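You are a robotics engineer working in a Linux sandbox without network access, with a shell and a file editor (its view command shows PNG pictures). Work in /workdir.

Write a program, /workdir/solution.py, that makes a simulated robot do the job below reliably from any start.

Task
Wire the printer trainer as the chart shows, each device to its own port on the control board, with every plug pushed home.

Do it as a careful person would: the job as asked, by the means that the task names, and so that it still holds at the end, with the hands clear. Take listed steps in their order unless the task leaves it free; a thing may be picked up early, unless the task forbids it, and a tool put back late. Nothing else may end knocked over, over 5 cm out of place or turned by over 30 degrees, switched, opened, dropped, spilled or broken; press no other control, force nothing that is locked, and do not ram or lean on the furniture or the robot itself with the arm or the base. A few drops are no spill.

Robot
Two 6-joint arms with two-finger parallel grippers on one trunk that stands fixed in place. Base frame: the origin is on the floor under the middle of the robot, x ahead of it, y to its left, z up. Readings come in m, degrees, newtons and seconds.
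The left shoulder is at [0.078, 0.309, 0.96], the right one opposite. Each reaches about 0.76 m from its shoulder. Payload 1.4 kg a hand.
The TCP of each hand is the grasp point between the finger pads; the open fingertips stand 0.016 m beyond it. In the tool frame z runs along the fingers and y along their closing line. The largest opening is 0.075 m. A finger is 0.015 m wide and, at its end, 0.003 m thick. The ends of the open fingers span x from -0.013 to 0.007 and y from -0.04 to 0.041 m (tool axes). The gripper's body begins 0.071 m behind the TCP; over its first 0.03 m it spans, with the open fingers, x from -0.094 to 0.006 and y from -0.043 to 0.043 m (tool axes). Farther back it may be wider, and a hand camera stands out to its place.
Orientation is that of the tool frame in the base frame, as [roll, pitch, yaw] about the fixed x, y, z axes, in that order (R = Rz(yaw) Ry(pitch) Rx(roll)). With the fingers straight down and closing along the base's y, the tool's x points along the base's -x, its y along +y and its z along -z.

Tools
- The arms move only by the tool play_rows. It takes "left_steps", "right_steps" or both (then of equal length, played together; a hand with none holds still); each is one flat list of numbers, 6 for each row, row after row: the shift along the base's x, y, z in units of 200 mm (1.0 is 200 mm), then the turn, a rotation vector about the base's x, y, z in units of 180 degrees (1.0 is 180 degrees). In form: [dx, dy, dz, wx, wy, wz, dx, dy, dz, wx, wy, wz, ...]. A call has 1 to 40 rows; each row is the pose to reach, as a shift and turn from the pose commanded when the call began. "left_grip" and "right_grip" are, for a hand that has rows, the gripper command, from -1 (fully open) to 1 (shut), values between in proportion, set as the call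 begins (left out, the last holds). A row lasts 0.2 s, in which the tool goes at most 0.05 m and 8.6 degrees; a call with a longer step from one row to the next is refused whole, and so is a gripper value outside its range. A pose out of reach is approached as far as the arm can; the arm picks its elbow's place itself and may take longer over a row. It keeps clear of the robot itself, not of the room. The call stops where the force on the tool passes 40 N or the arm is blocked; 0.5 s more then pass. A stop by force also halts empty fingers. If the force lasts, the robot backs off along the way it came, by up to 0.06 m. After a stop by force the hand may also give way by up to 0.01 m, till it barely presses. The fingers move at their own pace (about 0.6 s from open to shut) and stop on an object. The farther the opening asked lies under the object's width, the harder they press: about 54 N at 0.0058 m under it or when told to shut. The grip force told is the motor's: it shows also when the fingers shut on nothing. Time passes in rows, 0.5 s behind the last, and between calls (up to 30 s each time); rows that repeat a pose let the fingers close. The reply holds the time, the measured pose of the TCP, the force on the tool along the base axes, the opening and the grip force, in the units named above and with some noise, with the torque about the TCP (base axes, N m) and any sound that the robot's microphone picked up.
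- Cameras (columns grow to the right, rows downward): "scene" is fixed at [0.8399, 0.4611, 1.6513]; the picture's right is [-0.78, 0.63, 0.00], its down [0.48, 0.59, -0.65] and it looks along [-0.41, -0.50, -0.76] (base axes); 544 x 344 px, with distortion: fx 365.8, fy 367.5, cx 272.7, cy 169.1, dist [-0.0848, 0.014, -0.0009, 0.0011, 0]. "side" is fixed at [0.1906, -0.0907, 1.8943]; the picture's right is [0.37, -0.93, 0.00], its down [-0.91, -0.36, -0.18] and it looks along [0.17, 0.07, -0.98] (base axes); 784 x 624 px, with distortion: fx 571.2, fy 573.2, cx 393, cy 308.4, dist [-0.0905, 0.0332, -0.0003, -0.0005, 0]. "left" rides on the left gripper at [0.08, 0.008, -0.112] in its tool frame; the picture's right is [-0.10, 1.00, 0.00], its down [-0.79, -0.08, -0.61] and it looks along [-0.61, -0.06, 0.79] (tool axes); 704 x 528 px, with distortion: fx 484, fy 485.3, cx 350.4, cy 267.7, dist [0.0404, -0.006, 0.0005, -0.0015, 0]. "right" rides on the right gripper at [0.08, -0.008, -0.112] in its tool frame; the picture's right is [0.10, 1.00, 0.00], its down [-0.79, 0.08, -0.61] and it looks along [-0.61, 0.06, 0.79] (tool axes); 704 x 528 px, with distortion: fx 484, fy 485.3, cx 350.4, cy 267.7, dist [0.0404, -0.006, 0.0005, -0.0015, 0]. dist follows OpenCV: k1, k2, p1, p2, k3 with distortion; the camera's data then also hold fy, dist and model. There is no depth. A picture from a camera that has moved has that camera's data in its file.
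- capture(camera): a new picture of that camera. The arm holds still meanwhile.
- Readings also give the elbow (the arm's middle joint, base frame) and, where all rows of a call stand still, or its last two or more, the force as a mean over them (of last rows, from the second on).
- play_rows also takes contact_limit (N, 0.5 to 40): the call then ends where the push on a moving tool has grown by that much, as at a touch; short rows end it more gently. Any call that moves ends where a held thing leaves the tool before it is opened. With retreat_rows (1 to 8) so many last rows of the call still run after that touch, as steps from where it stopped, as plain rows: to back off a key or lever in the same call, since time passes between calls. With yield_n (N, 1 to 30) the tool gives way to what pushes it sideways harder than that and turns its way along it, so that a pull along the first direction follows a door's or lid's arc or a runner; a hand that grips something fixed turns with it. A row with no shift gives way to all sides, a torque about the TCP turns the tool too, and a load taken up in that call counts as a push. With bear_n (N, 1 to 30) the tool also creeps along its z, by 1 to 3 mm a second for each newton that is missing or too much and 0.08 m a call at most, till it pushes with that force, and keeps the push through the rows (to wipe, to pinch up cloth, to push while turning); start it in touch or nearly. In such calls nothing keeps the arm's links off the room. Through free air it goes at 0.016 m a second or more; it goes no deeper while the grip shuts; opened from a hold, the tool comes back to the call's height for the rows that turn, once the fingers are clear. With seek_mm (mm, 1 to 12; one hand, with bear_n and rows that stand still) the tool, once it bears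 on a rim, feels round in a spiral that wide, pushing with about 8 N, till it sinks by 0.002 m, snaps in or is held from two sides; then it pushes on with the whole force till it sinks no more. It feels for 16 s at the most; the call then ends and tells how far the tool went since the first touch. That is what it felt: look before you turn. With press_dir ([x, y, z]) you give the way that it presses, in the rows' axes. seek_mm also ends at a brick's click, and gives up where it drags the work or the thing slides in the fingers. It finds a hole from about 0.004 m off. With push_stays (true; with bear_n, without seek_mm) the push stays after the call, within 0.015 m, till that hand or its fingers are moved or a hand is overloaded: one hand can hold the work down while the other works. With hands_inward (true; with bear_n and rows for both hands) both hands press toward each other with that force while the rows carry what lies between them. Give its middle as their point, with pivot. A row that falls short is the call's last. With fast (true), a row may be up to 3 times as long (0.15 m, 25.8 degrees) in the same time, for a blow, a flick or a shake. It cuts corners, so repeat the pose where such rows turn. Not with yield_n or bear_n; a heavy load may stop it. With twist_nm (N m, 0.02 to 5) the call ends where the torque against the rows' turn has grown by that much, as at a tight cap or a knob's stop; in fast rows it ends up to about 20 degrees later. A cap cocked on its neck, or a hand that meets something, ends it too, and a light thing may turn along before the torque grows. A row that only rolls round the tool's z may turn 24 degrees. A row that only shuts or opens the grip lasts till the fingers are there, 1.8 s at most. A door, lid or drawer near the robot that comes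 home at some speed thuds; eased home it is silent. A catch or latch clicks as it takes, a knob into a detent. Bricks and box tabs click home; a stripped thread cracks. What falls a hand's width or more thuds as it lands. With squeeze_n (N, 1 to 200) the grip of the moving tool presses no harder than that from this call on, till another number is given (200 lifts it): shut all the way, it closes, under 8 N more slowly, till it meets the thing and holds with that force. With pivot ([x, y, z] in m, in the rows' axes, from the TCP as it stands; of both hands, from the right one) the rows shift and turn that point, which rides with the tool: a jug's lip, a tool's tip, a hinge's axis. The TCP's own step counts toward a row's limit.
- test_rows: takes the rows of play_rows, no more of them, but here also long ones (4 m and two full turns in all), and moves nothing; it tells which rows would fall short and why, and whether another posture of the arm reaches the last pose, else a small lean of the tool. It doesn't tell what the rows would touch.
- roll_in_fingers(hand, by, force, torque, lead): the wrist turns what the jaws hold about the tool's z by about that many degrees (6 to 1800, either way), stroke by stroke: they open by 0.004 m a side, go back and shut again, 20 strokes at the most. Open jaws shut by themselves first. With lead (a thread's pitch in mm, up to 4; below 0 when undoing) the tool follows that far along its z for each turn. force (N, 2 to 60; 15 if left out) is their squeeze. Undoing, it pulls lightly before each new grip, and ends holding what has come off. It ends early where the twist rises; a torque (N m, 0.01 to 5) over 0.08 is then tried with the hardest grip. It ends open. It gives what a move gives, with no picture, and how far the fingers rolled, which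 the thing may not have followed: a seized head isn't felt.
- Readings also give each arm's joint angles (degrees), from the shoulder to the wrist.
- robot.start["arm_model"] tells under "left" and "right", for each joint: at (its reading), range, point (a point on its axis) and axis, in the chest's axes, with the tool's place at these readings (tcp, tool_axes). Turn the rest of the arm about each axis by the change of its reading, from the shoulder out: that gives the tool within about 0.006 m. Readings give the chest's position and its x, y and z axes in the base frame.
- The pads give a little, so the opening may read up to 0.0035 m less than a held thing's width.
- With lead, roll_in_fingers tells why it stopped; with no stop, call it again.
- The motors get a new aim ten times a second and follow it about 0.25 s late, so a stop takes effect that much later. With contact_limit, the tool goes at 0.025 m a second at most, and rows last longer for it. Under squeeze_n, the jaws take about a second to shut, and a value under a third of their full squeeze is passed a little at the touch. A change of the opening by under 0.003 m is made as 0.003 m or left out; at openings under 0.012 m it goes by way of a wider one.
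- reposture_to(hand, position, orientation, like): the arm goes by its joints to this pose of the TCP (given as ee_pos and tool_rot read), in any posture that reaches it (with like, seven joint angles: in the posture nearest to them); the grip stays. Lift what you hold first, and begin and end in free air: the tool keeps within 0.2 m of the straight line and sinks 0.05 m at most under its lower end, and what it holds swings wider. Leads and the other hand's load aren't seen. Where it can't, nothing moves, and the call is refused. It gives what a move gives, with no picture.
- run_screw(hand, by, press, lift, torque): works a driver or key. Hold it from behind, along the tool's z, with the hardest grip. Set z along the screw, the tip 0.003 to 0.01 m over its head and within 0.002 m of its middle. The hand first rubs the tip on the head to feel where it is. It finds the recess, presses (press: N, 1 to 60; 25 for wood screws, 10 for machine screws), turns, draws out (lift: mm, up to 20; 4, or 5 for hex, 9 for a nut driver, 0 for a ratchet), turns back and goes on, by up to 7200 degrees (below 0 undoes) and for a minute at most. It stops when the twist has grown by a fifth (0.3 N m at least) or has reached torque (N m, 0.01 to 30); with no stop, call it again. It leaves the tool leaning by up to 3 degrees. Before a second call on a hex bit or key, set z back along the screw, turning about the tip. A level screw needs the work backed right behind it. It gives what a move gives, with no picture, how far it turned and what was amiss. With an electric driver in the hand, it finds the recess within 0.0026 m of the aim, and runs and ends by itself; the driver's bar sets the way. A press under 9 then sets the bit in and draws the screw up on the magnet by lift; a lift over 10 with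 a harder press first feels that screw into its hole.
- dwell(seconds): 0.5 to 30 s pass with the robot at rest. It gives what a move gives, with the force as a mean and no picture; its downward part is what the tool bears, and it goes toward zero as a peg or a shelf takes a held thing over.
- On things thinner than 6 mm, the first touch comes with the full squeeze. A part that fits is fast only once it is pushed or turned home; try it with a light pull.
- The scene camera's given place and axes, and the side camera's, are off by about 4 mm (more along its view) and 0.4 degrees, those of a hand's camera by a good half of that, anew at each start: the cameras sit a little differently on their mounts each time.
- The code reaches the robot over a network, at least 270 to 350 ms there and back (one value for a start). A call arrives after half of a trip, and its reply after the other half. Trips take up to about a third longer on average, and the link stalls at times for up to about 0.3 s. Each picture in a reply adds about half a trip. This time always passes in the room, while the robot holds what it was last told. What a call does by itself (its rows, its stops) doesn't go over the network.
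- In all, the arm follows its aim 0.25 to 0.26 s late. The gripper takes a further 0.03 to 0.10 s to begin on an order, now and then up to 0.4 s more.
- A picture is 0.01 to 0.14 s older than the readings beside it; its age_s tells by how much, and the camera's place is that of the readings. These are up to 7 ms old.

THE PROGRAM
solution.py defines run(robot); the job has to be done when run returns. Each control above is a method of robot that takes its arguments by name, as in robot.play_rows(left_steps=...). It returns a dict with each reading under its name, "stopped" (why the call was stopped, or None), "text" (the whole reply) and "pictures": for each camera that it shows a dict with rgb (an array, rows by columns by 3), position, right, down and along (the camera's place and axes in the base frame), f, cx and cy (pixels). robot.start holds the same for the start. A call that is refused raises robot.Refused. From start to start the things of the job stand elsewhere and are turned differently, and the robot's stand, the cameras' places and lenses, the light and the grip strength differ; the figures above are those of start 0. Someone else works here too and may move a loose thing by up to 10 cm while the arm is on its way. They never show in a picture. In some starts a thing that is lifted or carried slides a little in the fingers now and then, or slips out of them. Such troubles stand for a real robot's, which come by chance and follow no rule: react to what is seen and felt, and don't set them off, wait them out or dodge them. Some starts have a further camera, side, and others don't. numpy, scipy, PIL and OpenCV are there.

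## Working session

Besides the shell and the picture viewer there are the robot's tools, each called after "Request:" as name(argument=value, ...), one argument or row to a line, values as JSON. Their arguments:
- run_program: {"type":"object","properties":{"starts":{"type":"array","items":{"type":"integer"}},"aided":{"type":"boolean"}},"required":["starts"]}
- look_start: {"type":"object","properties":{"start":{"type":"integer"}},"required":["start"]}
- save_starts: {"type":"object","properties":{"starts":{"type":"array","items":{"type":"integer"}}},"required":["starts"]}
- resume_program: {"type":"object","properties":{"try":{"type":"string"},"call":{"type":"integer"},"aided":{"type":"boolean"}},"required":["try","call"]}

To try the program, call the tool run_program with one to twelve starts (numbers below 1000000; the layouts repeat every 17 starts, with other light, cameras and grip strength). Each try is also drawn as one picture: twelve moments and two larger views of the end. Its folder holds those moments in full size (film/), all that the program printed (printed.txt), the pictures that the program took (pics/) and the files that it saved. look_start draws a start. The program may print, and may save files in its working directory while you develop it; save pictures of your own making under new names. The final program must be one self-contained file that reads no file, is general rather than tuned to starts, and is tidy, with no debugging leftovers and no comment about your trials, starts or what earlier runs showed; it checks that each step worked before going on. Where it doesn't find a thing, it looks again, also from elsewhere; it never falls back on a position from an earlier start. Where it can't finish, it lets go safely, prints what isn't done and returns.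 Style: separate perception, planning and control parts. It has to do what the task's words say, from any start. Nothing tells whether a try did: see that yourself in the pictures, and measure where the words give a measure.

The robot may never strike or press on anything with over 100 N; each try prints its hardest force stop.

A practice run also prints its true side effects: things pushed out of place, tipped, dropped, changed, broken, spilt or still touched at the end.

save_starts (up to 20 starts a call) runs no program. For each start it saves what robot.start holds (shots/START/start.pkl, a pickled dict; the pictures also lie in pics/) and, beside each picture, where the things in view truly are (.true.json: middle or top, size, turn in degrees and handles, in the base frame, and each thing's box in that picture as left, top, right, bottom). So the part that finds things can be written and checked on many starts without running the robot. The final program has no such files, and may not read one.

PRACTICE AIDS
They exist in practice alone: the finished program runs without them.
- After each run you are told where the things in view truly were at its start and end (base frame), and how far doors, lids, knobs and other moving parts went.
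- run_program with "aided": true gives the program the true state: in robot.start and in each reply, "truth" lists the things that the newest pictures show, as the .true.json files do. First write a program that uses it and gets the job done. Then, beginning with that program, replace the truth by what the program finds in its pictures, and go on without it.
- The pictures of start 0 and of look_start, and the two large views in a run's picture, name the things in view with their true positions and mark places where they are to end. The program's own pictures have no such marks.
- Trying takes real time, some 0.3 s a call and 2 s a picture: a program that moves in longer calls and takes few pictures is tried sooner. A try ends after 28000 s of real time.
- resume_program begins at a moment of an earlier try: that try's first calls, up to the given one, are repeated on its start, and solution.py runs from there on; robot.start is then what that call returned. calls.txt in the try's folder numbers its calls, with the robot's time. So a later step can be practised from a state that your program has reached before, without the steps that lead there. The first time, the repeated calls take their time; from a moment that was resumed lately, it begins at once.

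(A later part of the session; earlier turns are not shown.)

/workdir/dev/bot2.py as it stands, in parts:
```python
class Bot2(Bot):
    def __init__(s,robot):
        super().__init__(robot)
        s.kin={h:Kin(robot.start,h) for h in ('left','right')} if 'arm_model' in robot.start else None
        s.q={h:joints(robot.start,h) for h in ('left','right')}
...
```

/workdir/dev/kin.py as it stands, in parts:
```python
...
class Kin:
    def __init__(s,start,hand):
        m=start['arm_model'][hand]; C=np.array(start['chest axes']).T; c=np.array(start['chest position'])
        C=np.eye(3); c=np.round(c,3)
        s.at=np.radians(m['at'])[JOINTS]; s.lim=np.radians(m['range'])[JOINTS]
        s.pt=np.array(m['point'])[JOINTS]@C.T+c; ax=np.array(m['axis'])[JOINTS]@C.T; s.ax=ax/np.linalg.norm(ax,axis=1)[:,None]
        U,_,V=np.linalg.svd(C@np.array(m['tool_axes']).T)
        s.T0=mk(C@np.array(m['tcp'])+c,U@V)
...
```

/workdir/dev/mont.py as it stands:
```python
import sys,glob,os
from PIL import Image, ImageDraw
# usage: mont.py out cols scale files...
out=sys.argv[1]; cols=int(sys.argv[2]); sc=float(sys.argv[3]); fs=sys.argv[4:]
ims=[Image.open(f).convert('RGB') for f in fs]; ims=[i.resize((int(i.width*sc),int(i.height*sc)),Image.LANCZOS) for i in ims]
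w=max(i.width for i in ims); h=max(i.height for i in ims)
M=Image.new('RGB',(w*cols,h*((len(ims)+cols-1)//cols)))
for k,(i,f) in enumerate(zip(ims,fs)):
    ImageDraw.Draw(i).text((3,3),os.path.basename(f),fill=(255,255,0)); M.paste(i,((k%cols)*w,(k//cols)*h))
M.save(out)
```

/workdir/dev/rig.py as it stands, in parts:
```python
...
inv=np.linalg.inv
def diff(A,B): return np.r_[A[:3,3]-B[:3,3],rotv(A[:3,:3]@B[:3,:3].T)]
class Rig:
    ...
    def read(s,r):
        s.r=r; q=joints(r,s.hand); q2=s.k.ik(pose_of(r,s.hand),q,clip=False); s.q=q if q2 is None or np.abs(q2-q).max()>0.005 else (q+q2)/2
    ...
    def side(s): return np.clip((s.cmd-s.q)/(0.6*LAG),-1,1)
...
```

View /tmp/m.png

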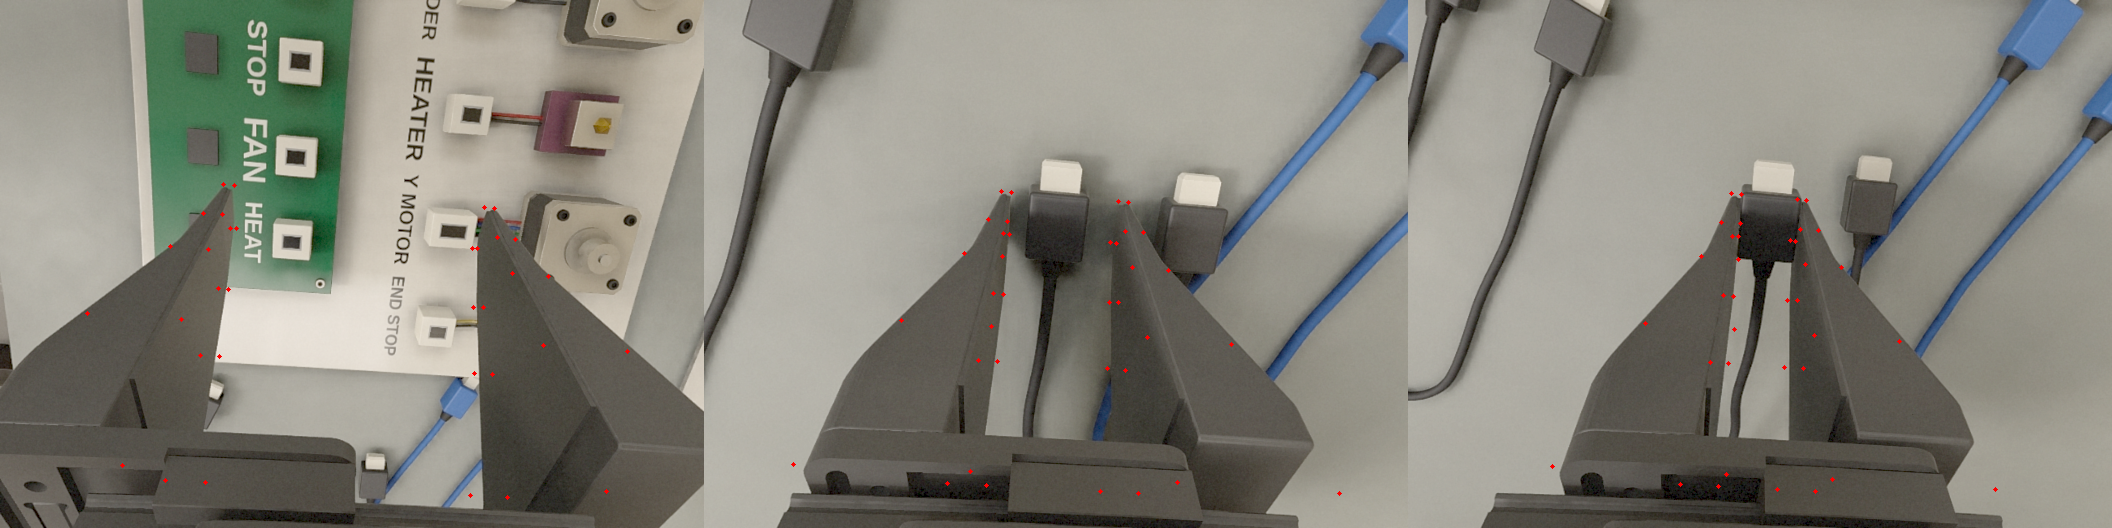

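```bash
cd /workdir; cat dev/t7.py; python3 - <<'E'
import json,glob
for i in range(17):
    fs=glob.glob(f'/workdir/shots/{i}/pics/*.true.json'); S={}
    for f in fs:
        d=json.load(open(f)); d=d if isinstance(d,list) else d.get('things',d)
        for t in d: S[(t['name'],tuple(t['centre']))]=t
    if i==0: print(set(k[0] for k in S)); print(list(S.values())[1])
    print(i,[(k[0],k[1],t.get('size'),t.get('yaw')) for k,t in S.items() if 'chart' in k[0] or 'trainer' in k[0]])
E
```

```text
for f in ['base','kin','cam','track']: exec(open(f'dev/{f}.py').read())
from scipy.optimize import minimize
np.set_printoptions(precision=1,suppress=True,linewidth=200)
P,N,kind=model(PAR); out={}
for s in range(17):
    st=pickle.load(open(f'shots/{s}/start.pkl','rb')); line=f'{s} '; res=[]
    for cn in ['side','scene']:
        cam=Cam(st['pictures'][cn]); g=prep(cam.rgb); gx=cv2.Sobel(g,cv2.CV_32F,1,0)/8; gy=cv2.Sobel(g,cv2.CV_32F,0,1)/8
        rgb=cam.rgb.astype(float); green=(rgb[...,1]>1.35*rgb[...,0]+4)&(rgb[...,1]>1.2*rgb[...,2]+3)
        v,u=np.nonzero(green); W=cam.onz(np.c_[u,v],0.762); W=W[(W[:,0]>0.2)&(W[:,0]<0.7)&(abs(W[:,1]+0.1)<0.5)]; c=np.median(W,0)+[0.08,0,0]
        sel=kind<2; best=(0,)
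        for yaw in np.arange(-16,17,2):
            for dx in np.arange(-0.03,0.031,0.004):
                for dy in np.arange(-0.1,0.1,0.004):
                    B=mk([c[0]+dx,c[1]+dy,0.74],rz(yaw))
                    if dy==-0.1: _,n,_=geom(cam,np.linalg.inv(B)@cam.T,P[sel],N[sel],kind[sel])
                    uv=np.clip(np.round(cam.proj(P[sel]@B[:3,:3].T+B[:3,3])).astype(int),0,[g.shape[1]-1,g.shape[0]-1])
                    sc=np.clip(gx[uv[:,1],uv[:,0]]*n[:,0]+gy[uv[:,1],uv[:,0]]*n[:,1],0,0.1).sum()
                    if sc>best[0]: best=(sc,B)
        T,idx,q,n,r0=refine(cam,np.linalg.inv(best[1])@cam.T,P,N,kind,np.ones(g.shape,bool),rads=(4,3,2,2))
        B=cam.T@np.linalg.inv(T); res.append(B)
        line+=f"{cn} {B[:3,3]*1e3} {np.degrees(rotv(B[:3,:3]))} n={(abs(r0)<0.7).sum()}  "
    print(line); out[s]=res
pickle.dump(out,open('dev/trainers.pkl','wb'))
{'yellow lead', 'blue lead', 'black plug', 'yellow plug', 'black lead'}
{'name': 'black plug', 'centre': [0.322, -0.02, 0.746], 'size': [0.017, 0.012, 0.035], 'yaw': -177.0, 'tilt': 90, 'foot_top_z': [0.74, 0.752]}
0 []
1 []
2 []
3 []
4 []
5 []
6 []
7 []
8 []
9 []
10 []
11 []
12 []
13 []
14 []
15 []
16 []
```

```bash
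cd /workdir; python3 dev/mont.py /tmp/m.png 2 1.0 shots/4/pics/000_side.png shots/8/pics/000_side.png
```

```text
(no output)
```

View /tmp/m.png

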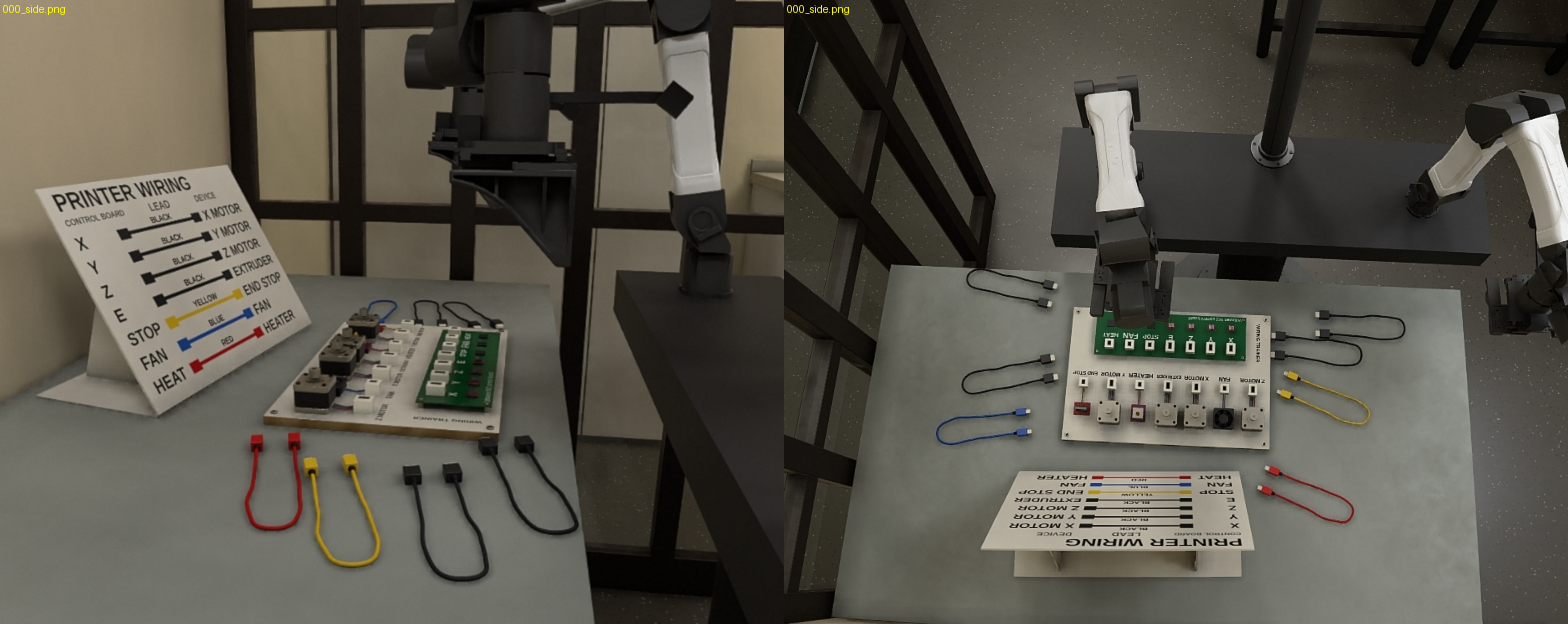

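```bash
mkdir -p /workdir/src; cd /workdir; cat > src/a_models.py <<'E'
"""Wires the printer trainer: every lead joins a device to its own port, as the chart shows.

Each plug is picked up as it lies, tipped in the fingers against an edge of the trainer until it
points along them, and pushed into its socket until it snaps.

Parts: models, perception, planning, control, task.  Lengths are in m, angles in rad.  Unless said
otherwise, poses are in the trainer's frame: origin on the table under the middle of its plate, x away
from the robot, y to the left, z up.
"""
import itertools
from dataclasses import dataclass, field

import cv2
import numpy as np
from numpy.linalg import inv, norm
from scipy.spatial.transform import Rotation

MM, DEG = 1e-3, np.pi / 180
UP = np.array([0.0, 0.0, 1.0])


# ======================================================================================== MODELS
# ---------------------------------------------------------------------------------------- geometry

def rotation(vector):
    """Rotation matrices of rotation vectors (..., 3)."""
    vector = np.asarray(vector, float)
    return Rotation.from_rotvec(vector.reshape(-1, 3)).as_matrix().reshape(vector.shape + (3,))


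def about(axis, angle):
    """Rotation matrices about the axis 0, 1 or 2."""
    return rotation(np.asarray(angle, float)[..., None] * np.eye(3)[axis])


def pose(place=(0, 0, 0), turn=np.eye(3)):
    place, turn = np.asarray(place, float), np.asarray(turn, float)
    out = np.zeros(np.broadcast_shapes(place.shape[:-1], turn.shape[:-2]) + (4, 4))
    out[..., :3, :3], out[..., :3, 3], out[..., 3, 3] = turn, place, 1
    return out


def carry(frame, points):
    """Points (n, 3) of the frames (..., 4, 4) in the outer frame: (..., n, 3)."""
    return np.asarray(points) @ np.swapaxes(frame[..., :3, :3], -1, -2) + frame[..., None, :3, 3]


def shifted(frame, by):
    return pose(frame[..., :3, 3] + by, frame[..., :3, :3])


def nudged(frame, step):
    """The frame shifted by step[:3] and turned about its own origin by step[3:]."""
    return pose(frame[..., :3, 3] + step[..., :3], rotation(step[..., 3:]) @ frame[..., :3, :3])


def offset(frame, start):
    """The step that nudges start to frame."""
    turn = frame[..., :3, :3] @ np.swapaxes(start[..., :3, :3], -1, -2)
    vector = Rotation.from_matrix(turn.reshape(-1, 3, 3)).as_rotvec().reshape(turn.shape[:-1])
    return np.concatenate([frame[..., :3, 3] - start[..., :3, 3], vector], -1)


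def unit(vector):
    return vector / (norm(vector, axis=-1, keepdims=True) + 1e-12)


def squared_up(matrix):
    left, _, right = np.linalg.svd(matrix)
    return left @ right


def grid(*axes):
    """All combinations of the given values, one a row."""
    return np.stack(np.meshgrid(*axes, indexing='ij'), -1).reshape(-1, len(axes)).astype(float)


def corners(low, high):
    return grid(*zip(low, high))


# ---------------------------------------------------------------------------------------- trainer

TABLE_HEIGHT = 0.74
PLATE = np.array([[-135, -200, 0], [135, 200, 12]]) * MM
BOARD = np.array([[-125.1, -150, 12], [-35.05, 150, 22.1]]) * MM
PORTS = ['X', 'Y', 'Z', 'E', 'STOP', 'FAN', 'HEAT']
DEVICES = ['Z MOTOR', 'FAN', 'X MOTOR', 'EXTRUDER', 'HEATER', 'Y MOTOR', 'END STOP']
CHART = [('X', 'X MOTOR', 'black'), ('Y', 'Y MOTOR', 'black'), ('Z', 'Z MOTOR', 'black'),
         ('E', 'EXTRUDER', 'black'), ('STOP', 'END STOP', 'yellow'), ('FAN', 'FAN', 'blue'),
         ('HEAT', 'HEATER', 'red')]
WIDER = {'black': 4.05 * MM, 'yellow': 0, 'blue': 0, 'red': 0}  # four pins against two


@dataclass(eq=False)
class Socket:
    name: str
    colour: str
    mouth: np.ndarray
    filled: bool = False

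    def hole(self):
        return np.array([4.25 * MM + WIDER[self.colour] / 2, 3.15 * MM])

    def shell(self):
        return np.array([8.85 * MM + WIDER[self.colour] / 2, 8.1 * MM])


def make_connections():
    """The (port, device socket) pair of each line of the chart."""
    return [(Socket('port ' + port, colour, np.array([-56.1, 120 - 40 * PORTS.index(port), 34.75]) * MM),
             Socket(device, colour, np.array([22.95, 165 - 55 * DEVICES.index(device), 28.8]) * MM))
            for port, device, colour in CHART]


# ---------------------------------------------------------------------------------------- robot

JOINTS = [0, 1, 3, 4, 5, 6]
FINGERS_DOWN = np.diag([-1.0, 1.0, -1.0])
# Sections of a finger: tool z, its thickness there, and the tool x of its sloping edge.
FINGER = np.array([[16, 3, -9], [0, 5.5, -22], [-14, 9, -35], [-48, 23, -70], [-71, 25, -94]]) * MM
FINGER_EDGE = 6 * MM


def hand_turn(heading, lean, roll=0.0):
    """Tool axes with the camera's side toward the heading; a positive lean raises that side."""
    return about(2, heading) @ about(0, roll) @ FINGERS_DOWN @ about(1, lean)


def finger_sections(gap, side):
    """Corners (sections, 4, 3) of one finger in the tool frame."""
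    return np.array([[[x, side * (gap / 2 + y), z] for x in (FINGER_EDGE, back) for y in (0, thick)]
                     for z, thick, back in FINGER])


class Kinematics:
    """Closed-form kinematics of one arm in the base frame, for arrays of postures (..., 6)."""

    def __init__(self, start, hand):
        model = start['arm_model'][hand]
        at = np.radians(model['at'])[JOINTS]
        points, axes = np.array(model['point'])[JOINTS], np.array(model['axis'])[JOINTS]
        self.limits = np.radians(model['range'])[JOINTS].T
        chest = pose(start['chest position'], squared_up(np.array(start['chest axes']).T))
        self.base = chest @ pose(points[0])
        wrist = points[4] + axes[4] * ((points[5] - points[4]) @ axes[4])
        flat = (np.array([*points[1:4], wrist]) - points[0]) @ about(2, at[0])
        flat = flat[:, 0] + 1j * flat[:, 2]
        self.shoulder = flat[0]
        self.links = np.diff(flat) * np.exp(1j * np.cumsum(at[1:4]))
        self.tool = np.array(model['tool_axes']) @ (model['tcp'] - wrist)

    def skeleton(self, q):
        """Shoulder, elbow, end of the forearm and wrist: (..., 4, 3)."""
        steps = self.links * np.exp(-1j * np.cumsum(q[..., 1:4], -1))
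        flat = self.shoulder + np.concatenate([0 * steps[..., :1], np.cumsum(steps, -1)], -1)
        points = np.stack([flat.real * np.cos(q[..., :1]), flat.real * np.sin(q[..., :1]), flat.imag], -1)
        return points @ self.base[:3, :3].T + self.base[:3, 3]

    def forward(self, q):
        turn = (self.base[:3, :3] @ about(2, q[..., 0]) @ about(1, q[..., 1:4].sum(-1) - np.pi)
                @ about(0, np.pi / 2 - q[..., 4]) @ about(2, -q[..., 5]) @ FINGERS_DOWN)
        return pose(self.skeleton(q)[..., 3, :] + turn @ self.tool, turn)

    def inverse(self, tool):
        """Postures for tool poses; NaN where the arm is too short.  Joint limits are not looked at."""
        tool = inv(self.base) @ tool
        wrist = tool[..., :3, 3] - tool[..., :3, :3] @ self.tool
        swing = np.arctan2(wrist[..., 1], wrist[..., 0])
        m = about(2, -swing) @ tool[..., :3, :3] @ FINGERS_DOWN
        pitch = np.pi + np.arctan2(m[..., 0, 2], m[..., 2, 2])
        span = (norm(wrist[..., :2], axis=-1) + 1j * wrist[..., 2] - self.shoulder
                - self.links[2] * np.exp(-1j * pitch))
        upper, fore = self.links[:2]
        cosine = (abs(span) ** 2 - abs(upper) ** 2 - abs(fore) ** 2) / (2 * abs(upper * fore))
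        elbow = np.arccos(np.where(abs(cosine) < 1, cosine, np.nan)) + np.angle(fore / upper)
        shoulder = np.angle(upper + fore * np.exp(-1j * elbow)) - np.angle(span)
        return np.stack([swing, shoulder, elbow, pitch - shoulder - elbow,
                         np.pi / 2 + np.arcsin(np.clip(m[..., 1, 2], -1, 1)),
                         -np.arctan2(m[..., 1, 0], m[..., 1, 1])], -1)

    def jacobian(self, q, point=(0, 0, 0)):
        """Motion (6, joints) of a point of the tool frame."""
        frames = self.forward(q + np.eye(7, 6, -1) * 1e-6) @ pose(point)
        return offset(frames[1:], frames[0]).T / 1e-6

    def weight_torque(self, q):
        postures = q[..., None, :] + np.eye(7, 6, -1) * 1e-6
        heights = self.skeleton(postures)[..., 2]
        hand = (self.forward(postures) @ [-0.044, 0, -0.11, 1])[..., 2]
        energy = 9.81 * ((heights[..., 1:] + heights[..., :-1]) / 2 @ [1.47, 0.98, 0.47] + hand)
        return (energy[..., :1] - energy[..., 1:]) / 1e-6
E
cat > /tmp/t.py <<'E'
import pickle
exec(open('/workdir/src/a_models.py').read())
for s in (0,3,7,12):
  st=pickle.load(open(f'/workdir/shots/{s}/start.pkl','rb'))
  for h in ('left','right'):
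    k=Kinematics(st,h); q=np.radians(st[h+'_joint angles'])[JOINTS]; T=pose(st[h+'_ee_pos'],Rotation.from_euler('xyz',st[h+'_tool_rot'],degrees=True).as_matrix())
    print(np.round(offset(k.forward(q),T)*1e3,1),np.round((k.inverse(T)-q)/DEG,2),np.round(k.links,4),np.round(k.tool,4),np.round(k.base[:3,3],4))
L=pickle.load(open('/workdir/runs/004_start0/log.pkl','rb')); k=Kinematics(pickle.load(open(f'/workdir/shots/0/start.pkl','rb')),'right'); E=[]
for tag,r in L:
    if 'qcmd' in r and r['hand']=='right':
        h='right'; q=np.radians(r[h+'_joint angles'])[JOINTS]; T=pose(r[h+'_ee_pos'],Rotation.from_euler('xyz',r[h+'_tool_rot'],degrees=True).as_matrix()); E.append((k.inverse(T)-q)/DEG)
print(np.mean(E,0),np.std(E,0)); print(k.weight_torque(q))
E
python3 /tmp/t.py
```

```text
[-1.007e+02 -2.132e+02 -1.000e-01 -2.010e+01 -4.000e-01 -2.820e+01] [ 50.97  30.68 -48.77  18.1   -1.45  49.35] [-0.0117+0.2626j -0.0517+0.1532j -0.0001+0.074j ] [0.044  0.     0.1663] [0.0602 0.2999 0.9191]
[ 0.1 -0.1 -0.1  1.3 -0.3 -0.4] [ 0.05 -0.06  0.05 -0.02  0.07  0.02] [ 0.    +0.264j  -0.0601+0.2449j -0.0001+0.0741j] [0.044  0.     0.1663] [ 0.06   -0.3001  0.9191]
[-5.020e+01 -1.628e+02  0.000e+00 -5.900e+00 -1.000e-01 -2.460e+01] [ 34.22  11.68 -14.67   2.97  -1.06  32.79] [-0.0056+0.2633j -0.0486+0.2029j -0.0003+0.074j ] [0.044  0.     0.1663] [0.0601 0.2998 0.919 ]
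[ 0.3 -0.1 -0.1  0.3 -0.9  1.3] [ 0.03 -0.02  0.01  0.06  0.01  0.11] [ 0.  +0.264j -0.06+0.245j  0.  +0.074j] [4.400e-02 1.000e-04 1.664e-01] [ 0.0599 -0.3002  0.919 ]
[-1.070e+02  2.223e+02 -2.000e-01  2.890e+01 -0.000e+00  1.350e+01] [-52.21  31.81 -51.61  19.83   1.75 -51.44] [-0.0137+0.2622j -0.0436+0.1487j -0.    +0.074j ] [ 0.044  -0.      0.1663] [0.06   0.2999 0.919 ]
[ 0.2 -0.2  0.1 -0.5  0.1 -0.4] [ 0.03 -0.03  0.06 -0.05 -0.02  0.01] [-0.0001+0.264j -0.06  +0.245j  0.0001+0.074j] [0.0439 0.     0.1663] [ 0.0598 -0.3001  0.919 ]
[-8.530e+01 -2.017e+02  2.000e-01 -1.370e+01 -2.200e+00 -2.470e+01] [ 46.17  21.36 -29.69   8.44  -1.06  44.75] [-0.0093+0.2629j -0.0396+0.1702j -0.0001+0.074j ] [4.390e-02 1.000e-04 1.663e-01] [0.06   0.2999 0.9192]
[-0.  -0.4 -0.2 -1.5  0.3 -0.4] [ 0.03 -0.01 -0.04  0.   -0.08  0.  ] [ 0.0001+0.2641j -0.06  +0.2449j -0.    +0.074j ] [ 0.044  -0.      0.1664] [ 0.0598 -0.3001  0.9192]
[ 0.04084463  0.01792641 -0.0318466   0.00915027 -0.00071965  0.01843282] [0.03158864 0.07448717 0.14965215 0.09714347 0.03659641 0.04167575]
[ 0.00000000e+00  1.12847824e+01  4.50384281e+00 -2.63378226e-01
 -1.17227799e-01  3.82343046e-05]
```

```bash
cd /workdir; python3 - <<'E'
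import pickle
st=pickle.load(open('/workdir/shots/0/start.pkl','rb')); print(st['arm_model']['left'])
s=open('src/a_models.py').read()
old=s[s.index("        model = start['arm_model'][hand]"):s.index("        chest = pose(")]
new='''        model = start['arm_model'][hand]
        points, axes = np.array(model['point'])[JOINTS], np.array(model['axis'])[JOINTS]
        tool_axes = np.array(model['tool_axes'])
        across = unit(np.cross(points[3] - points[2], points[1] - points[2]))
        # The two arms count some joints the opposite way; postures here count alike for both.
        self.signs = np.sign((axes * [UP, across, across, across, np.cross(across, tool_axes[2]),
                                      tool_axes[2]]).sum(1))
        at = self.posture(model['at'])
        self.limits = np.sort([self.posture(ends) for ends in np.array(model['range']).T], 0)
'''
s=s.replace(old,new).replace("self.tool = np.array(model['tool_axes']) @ (model['tcp'] - wrist)\n","""self.tool = tool_axes @ (model['tcp'] - wrist)

    def posture(self, readings):
        middle = np.array([0, 0, 0, 0, np.pi / 2, 0])
        return middle + self.signs * (np.radians(readings)[JOINTS] - middle)
""")
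open('src/a_models.py','w').write(s)
E
sed -i "s/q=np.radians(st\[h+'_joint angles'\])\[JOINTS\]/q=k.posture(st[h+'_joint angles'])/; s/np.round(k.links,4),np.round(k.tool,4)/k.signs,np.round(k.limits[0]\/DEG)/" /tmp/t.py; python3 /tmp/t.py
```

```text
{'at': [-25.46, 6.9, 0.0, 88.29, 84.99, 90.75, -24.68], 'range': [[-148.0, 173.0], [-88.0, 118.0], [0.0, 0.0], [2.0, 175.0], [-88.0, 88.0], [2.0, 178.0], [-118.0, 118.0]], 'point': [[0.06, 0.3, -0.0409], [0.0781, 0.3086, 0.0], [0.0781, 0.3086, 0.0], [0.1067, 0.3222, 0.2621], [0.3319, 0.4294, 0.2997], [0.3673, 0.4463, 0.2256], [0.3314, 0.4297, 0.1904]], 'axis': [[0.0, 0.0, -1.0], [-0.4299, 0.9029, 0.0], [0.0, 0.0, 0.0], [-0.4299, 0.9029, 0.0], [-0.4299, 0.9029, 0.0], [0.9029, 0.4299, -0.003], [0.0083, -0.0105, 0.9999]], 'slides': [False, False, False, False, False, False, False], 'tcp': [0.2863, 0.4305, 0.0598], 'tool_axes': [[-0.9999, -0.0137, 0.0082], [-0.0136, 0.9999, 0.0106], [-0.0083, 0.0105, -0.9999]]}
[-0.3 -0.1 -0.1 -0.8 -0.5 -0.4] [-0.03  0.07 -0.1   0.04 -0.05 -0.05] [-1.  1.  1.  1. -1. -1.] [-173.  -88.    2.  -88.    2. -118.] [0.0602 0.2999 0.9191]
[ 0.1 -0.1 -0.1  1.3 -0.3 -0.4] [ 0.05 -0.06  0.05 -0.02  0.07  0.02] [1. 1. 1. 1. 1. 1.] [-148.  -88.    2.  -88.    2. -118.] [ 0.06   -0.3001  0.9191]
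[-0.  -0.3  0.1 -1.  -0.1 -0.4] [ 0.02  0.02 -0.   -0.02 -0.06 -0.01] [-1.  1.  1.  1. -1. -1.] [-173.  -88.    2.  -88.    2. -118.] [0.0601 0.2998 0.919 ]
[ 0.3 -0.1 -0.1  0.3 -0.9  1.3] [ 0.03 -0.02  0.01  0.06  0.01  0.11] [1. 1. 1. 1. 1. 1.] [-148.  -88.    2.  -88.    2. -118.] [ 0.0599 -0.3002  0.919 ]
[ 0.  -0.1 -0.2 -0.9  0.  -0.4] [-0.01  0.   -0.04  0.06 -0.05 -0.04] [-1.  1.  1.  1. -1. -1.] [-173.  -88.    2.  -88.    2. -118.] [0.06   0.2999 0.919 ]
[ 0.2 -0.2  0.1 -0.5  0.1 -0.4] [ 0.03 -0.03  0.06 -0.05 -0.02  0.01] [1. 1. 1. 1. 1. 1.] [-148.  -88.    2.  -88.    2. -118.] [ 0.0598 -0.3001  0.919 ]
[ 0.2  0.1  0.3 -0.2 -2.2 -0.4] [-0.03  0.05  0.03  0.02 -0.06 -0.05] [-1.  1.  1.  1. -1. -1.] [-173.  -88.    2.  -88.    2. -118.] [0.06   0.2999 0.9192]
[-0.  -0.4 -0.2 -1.5  0.3 -0.4] [ 0.03 -0.01 -0.04  0.   -0.08  0.  ] [1. 1. 1. 1. 1. 1.] [-148.  -88.    2.  -88.    2. -118.] [ 0.0598 -0.3001  0.9192]
[ 0.04084463  0.01792641 -0.0318466   0.00915027 -0.00071965  0.01843282] [0.03158864 0.07448717 0.14965215 0.09714347 0.03659641 0.04167575]
[ 0.00000000e+00  1.12847824e+01  4.50384281e+00 -2.63378226e-01
 -1.17227799e-01  3.82343046e-05]
```

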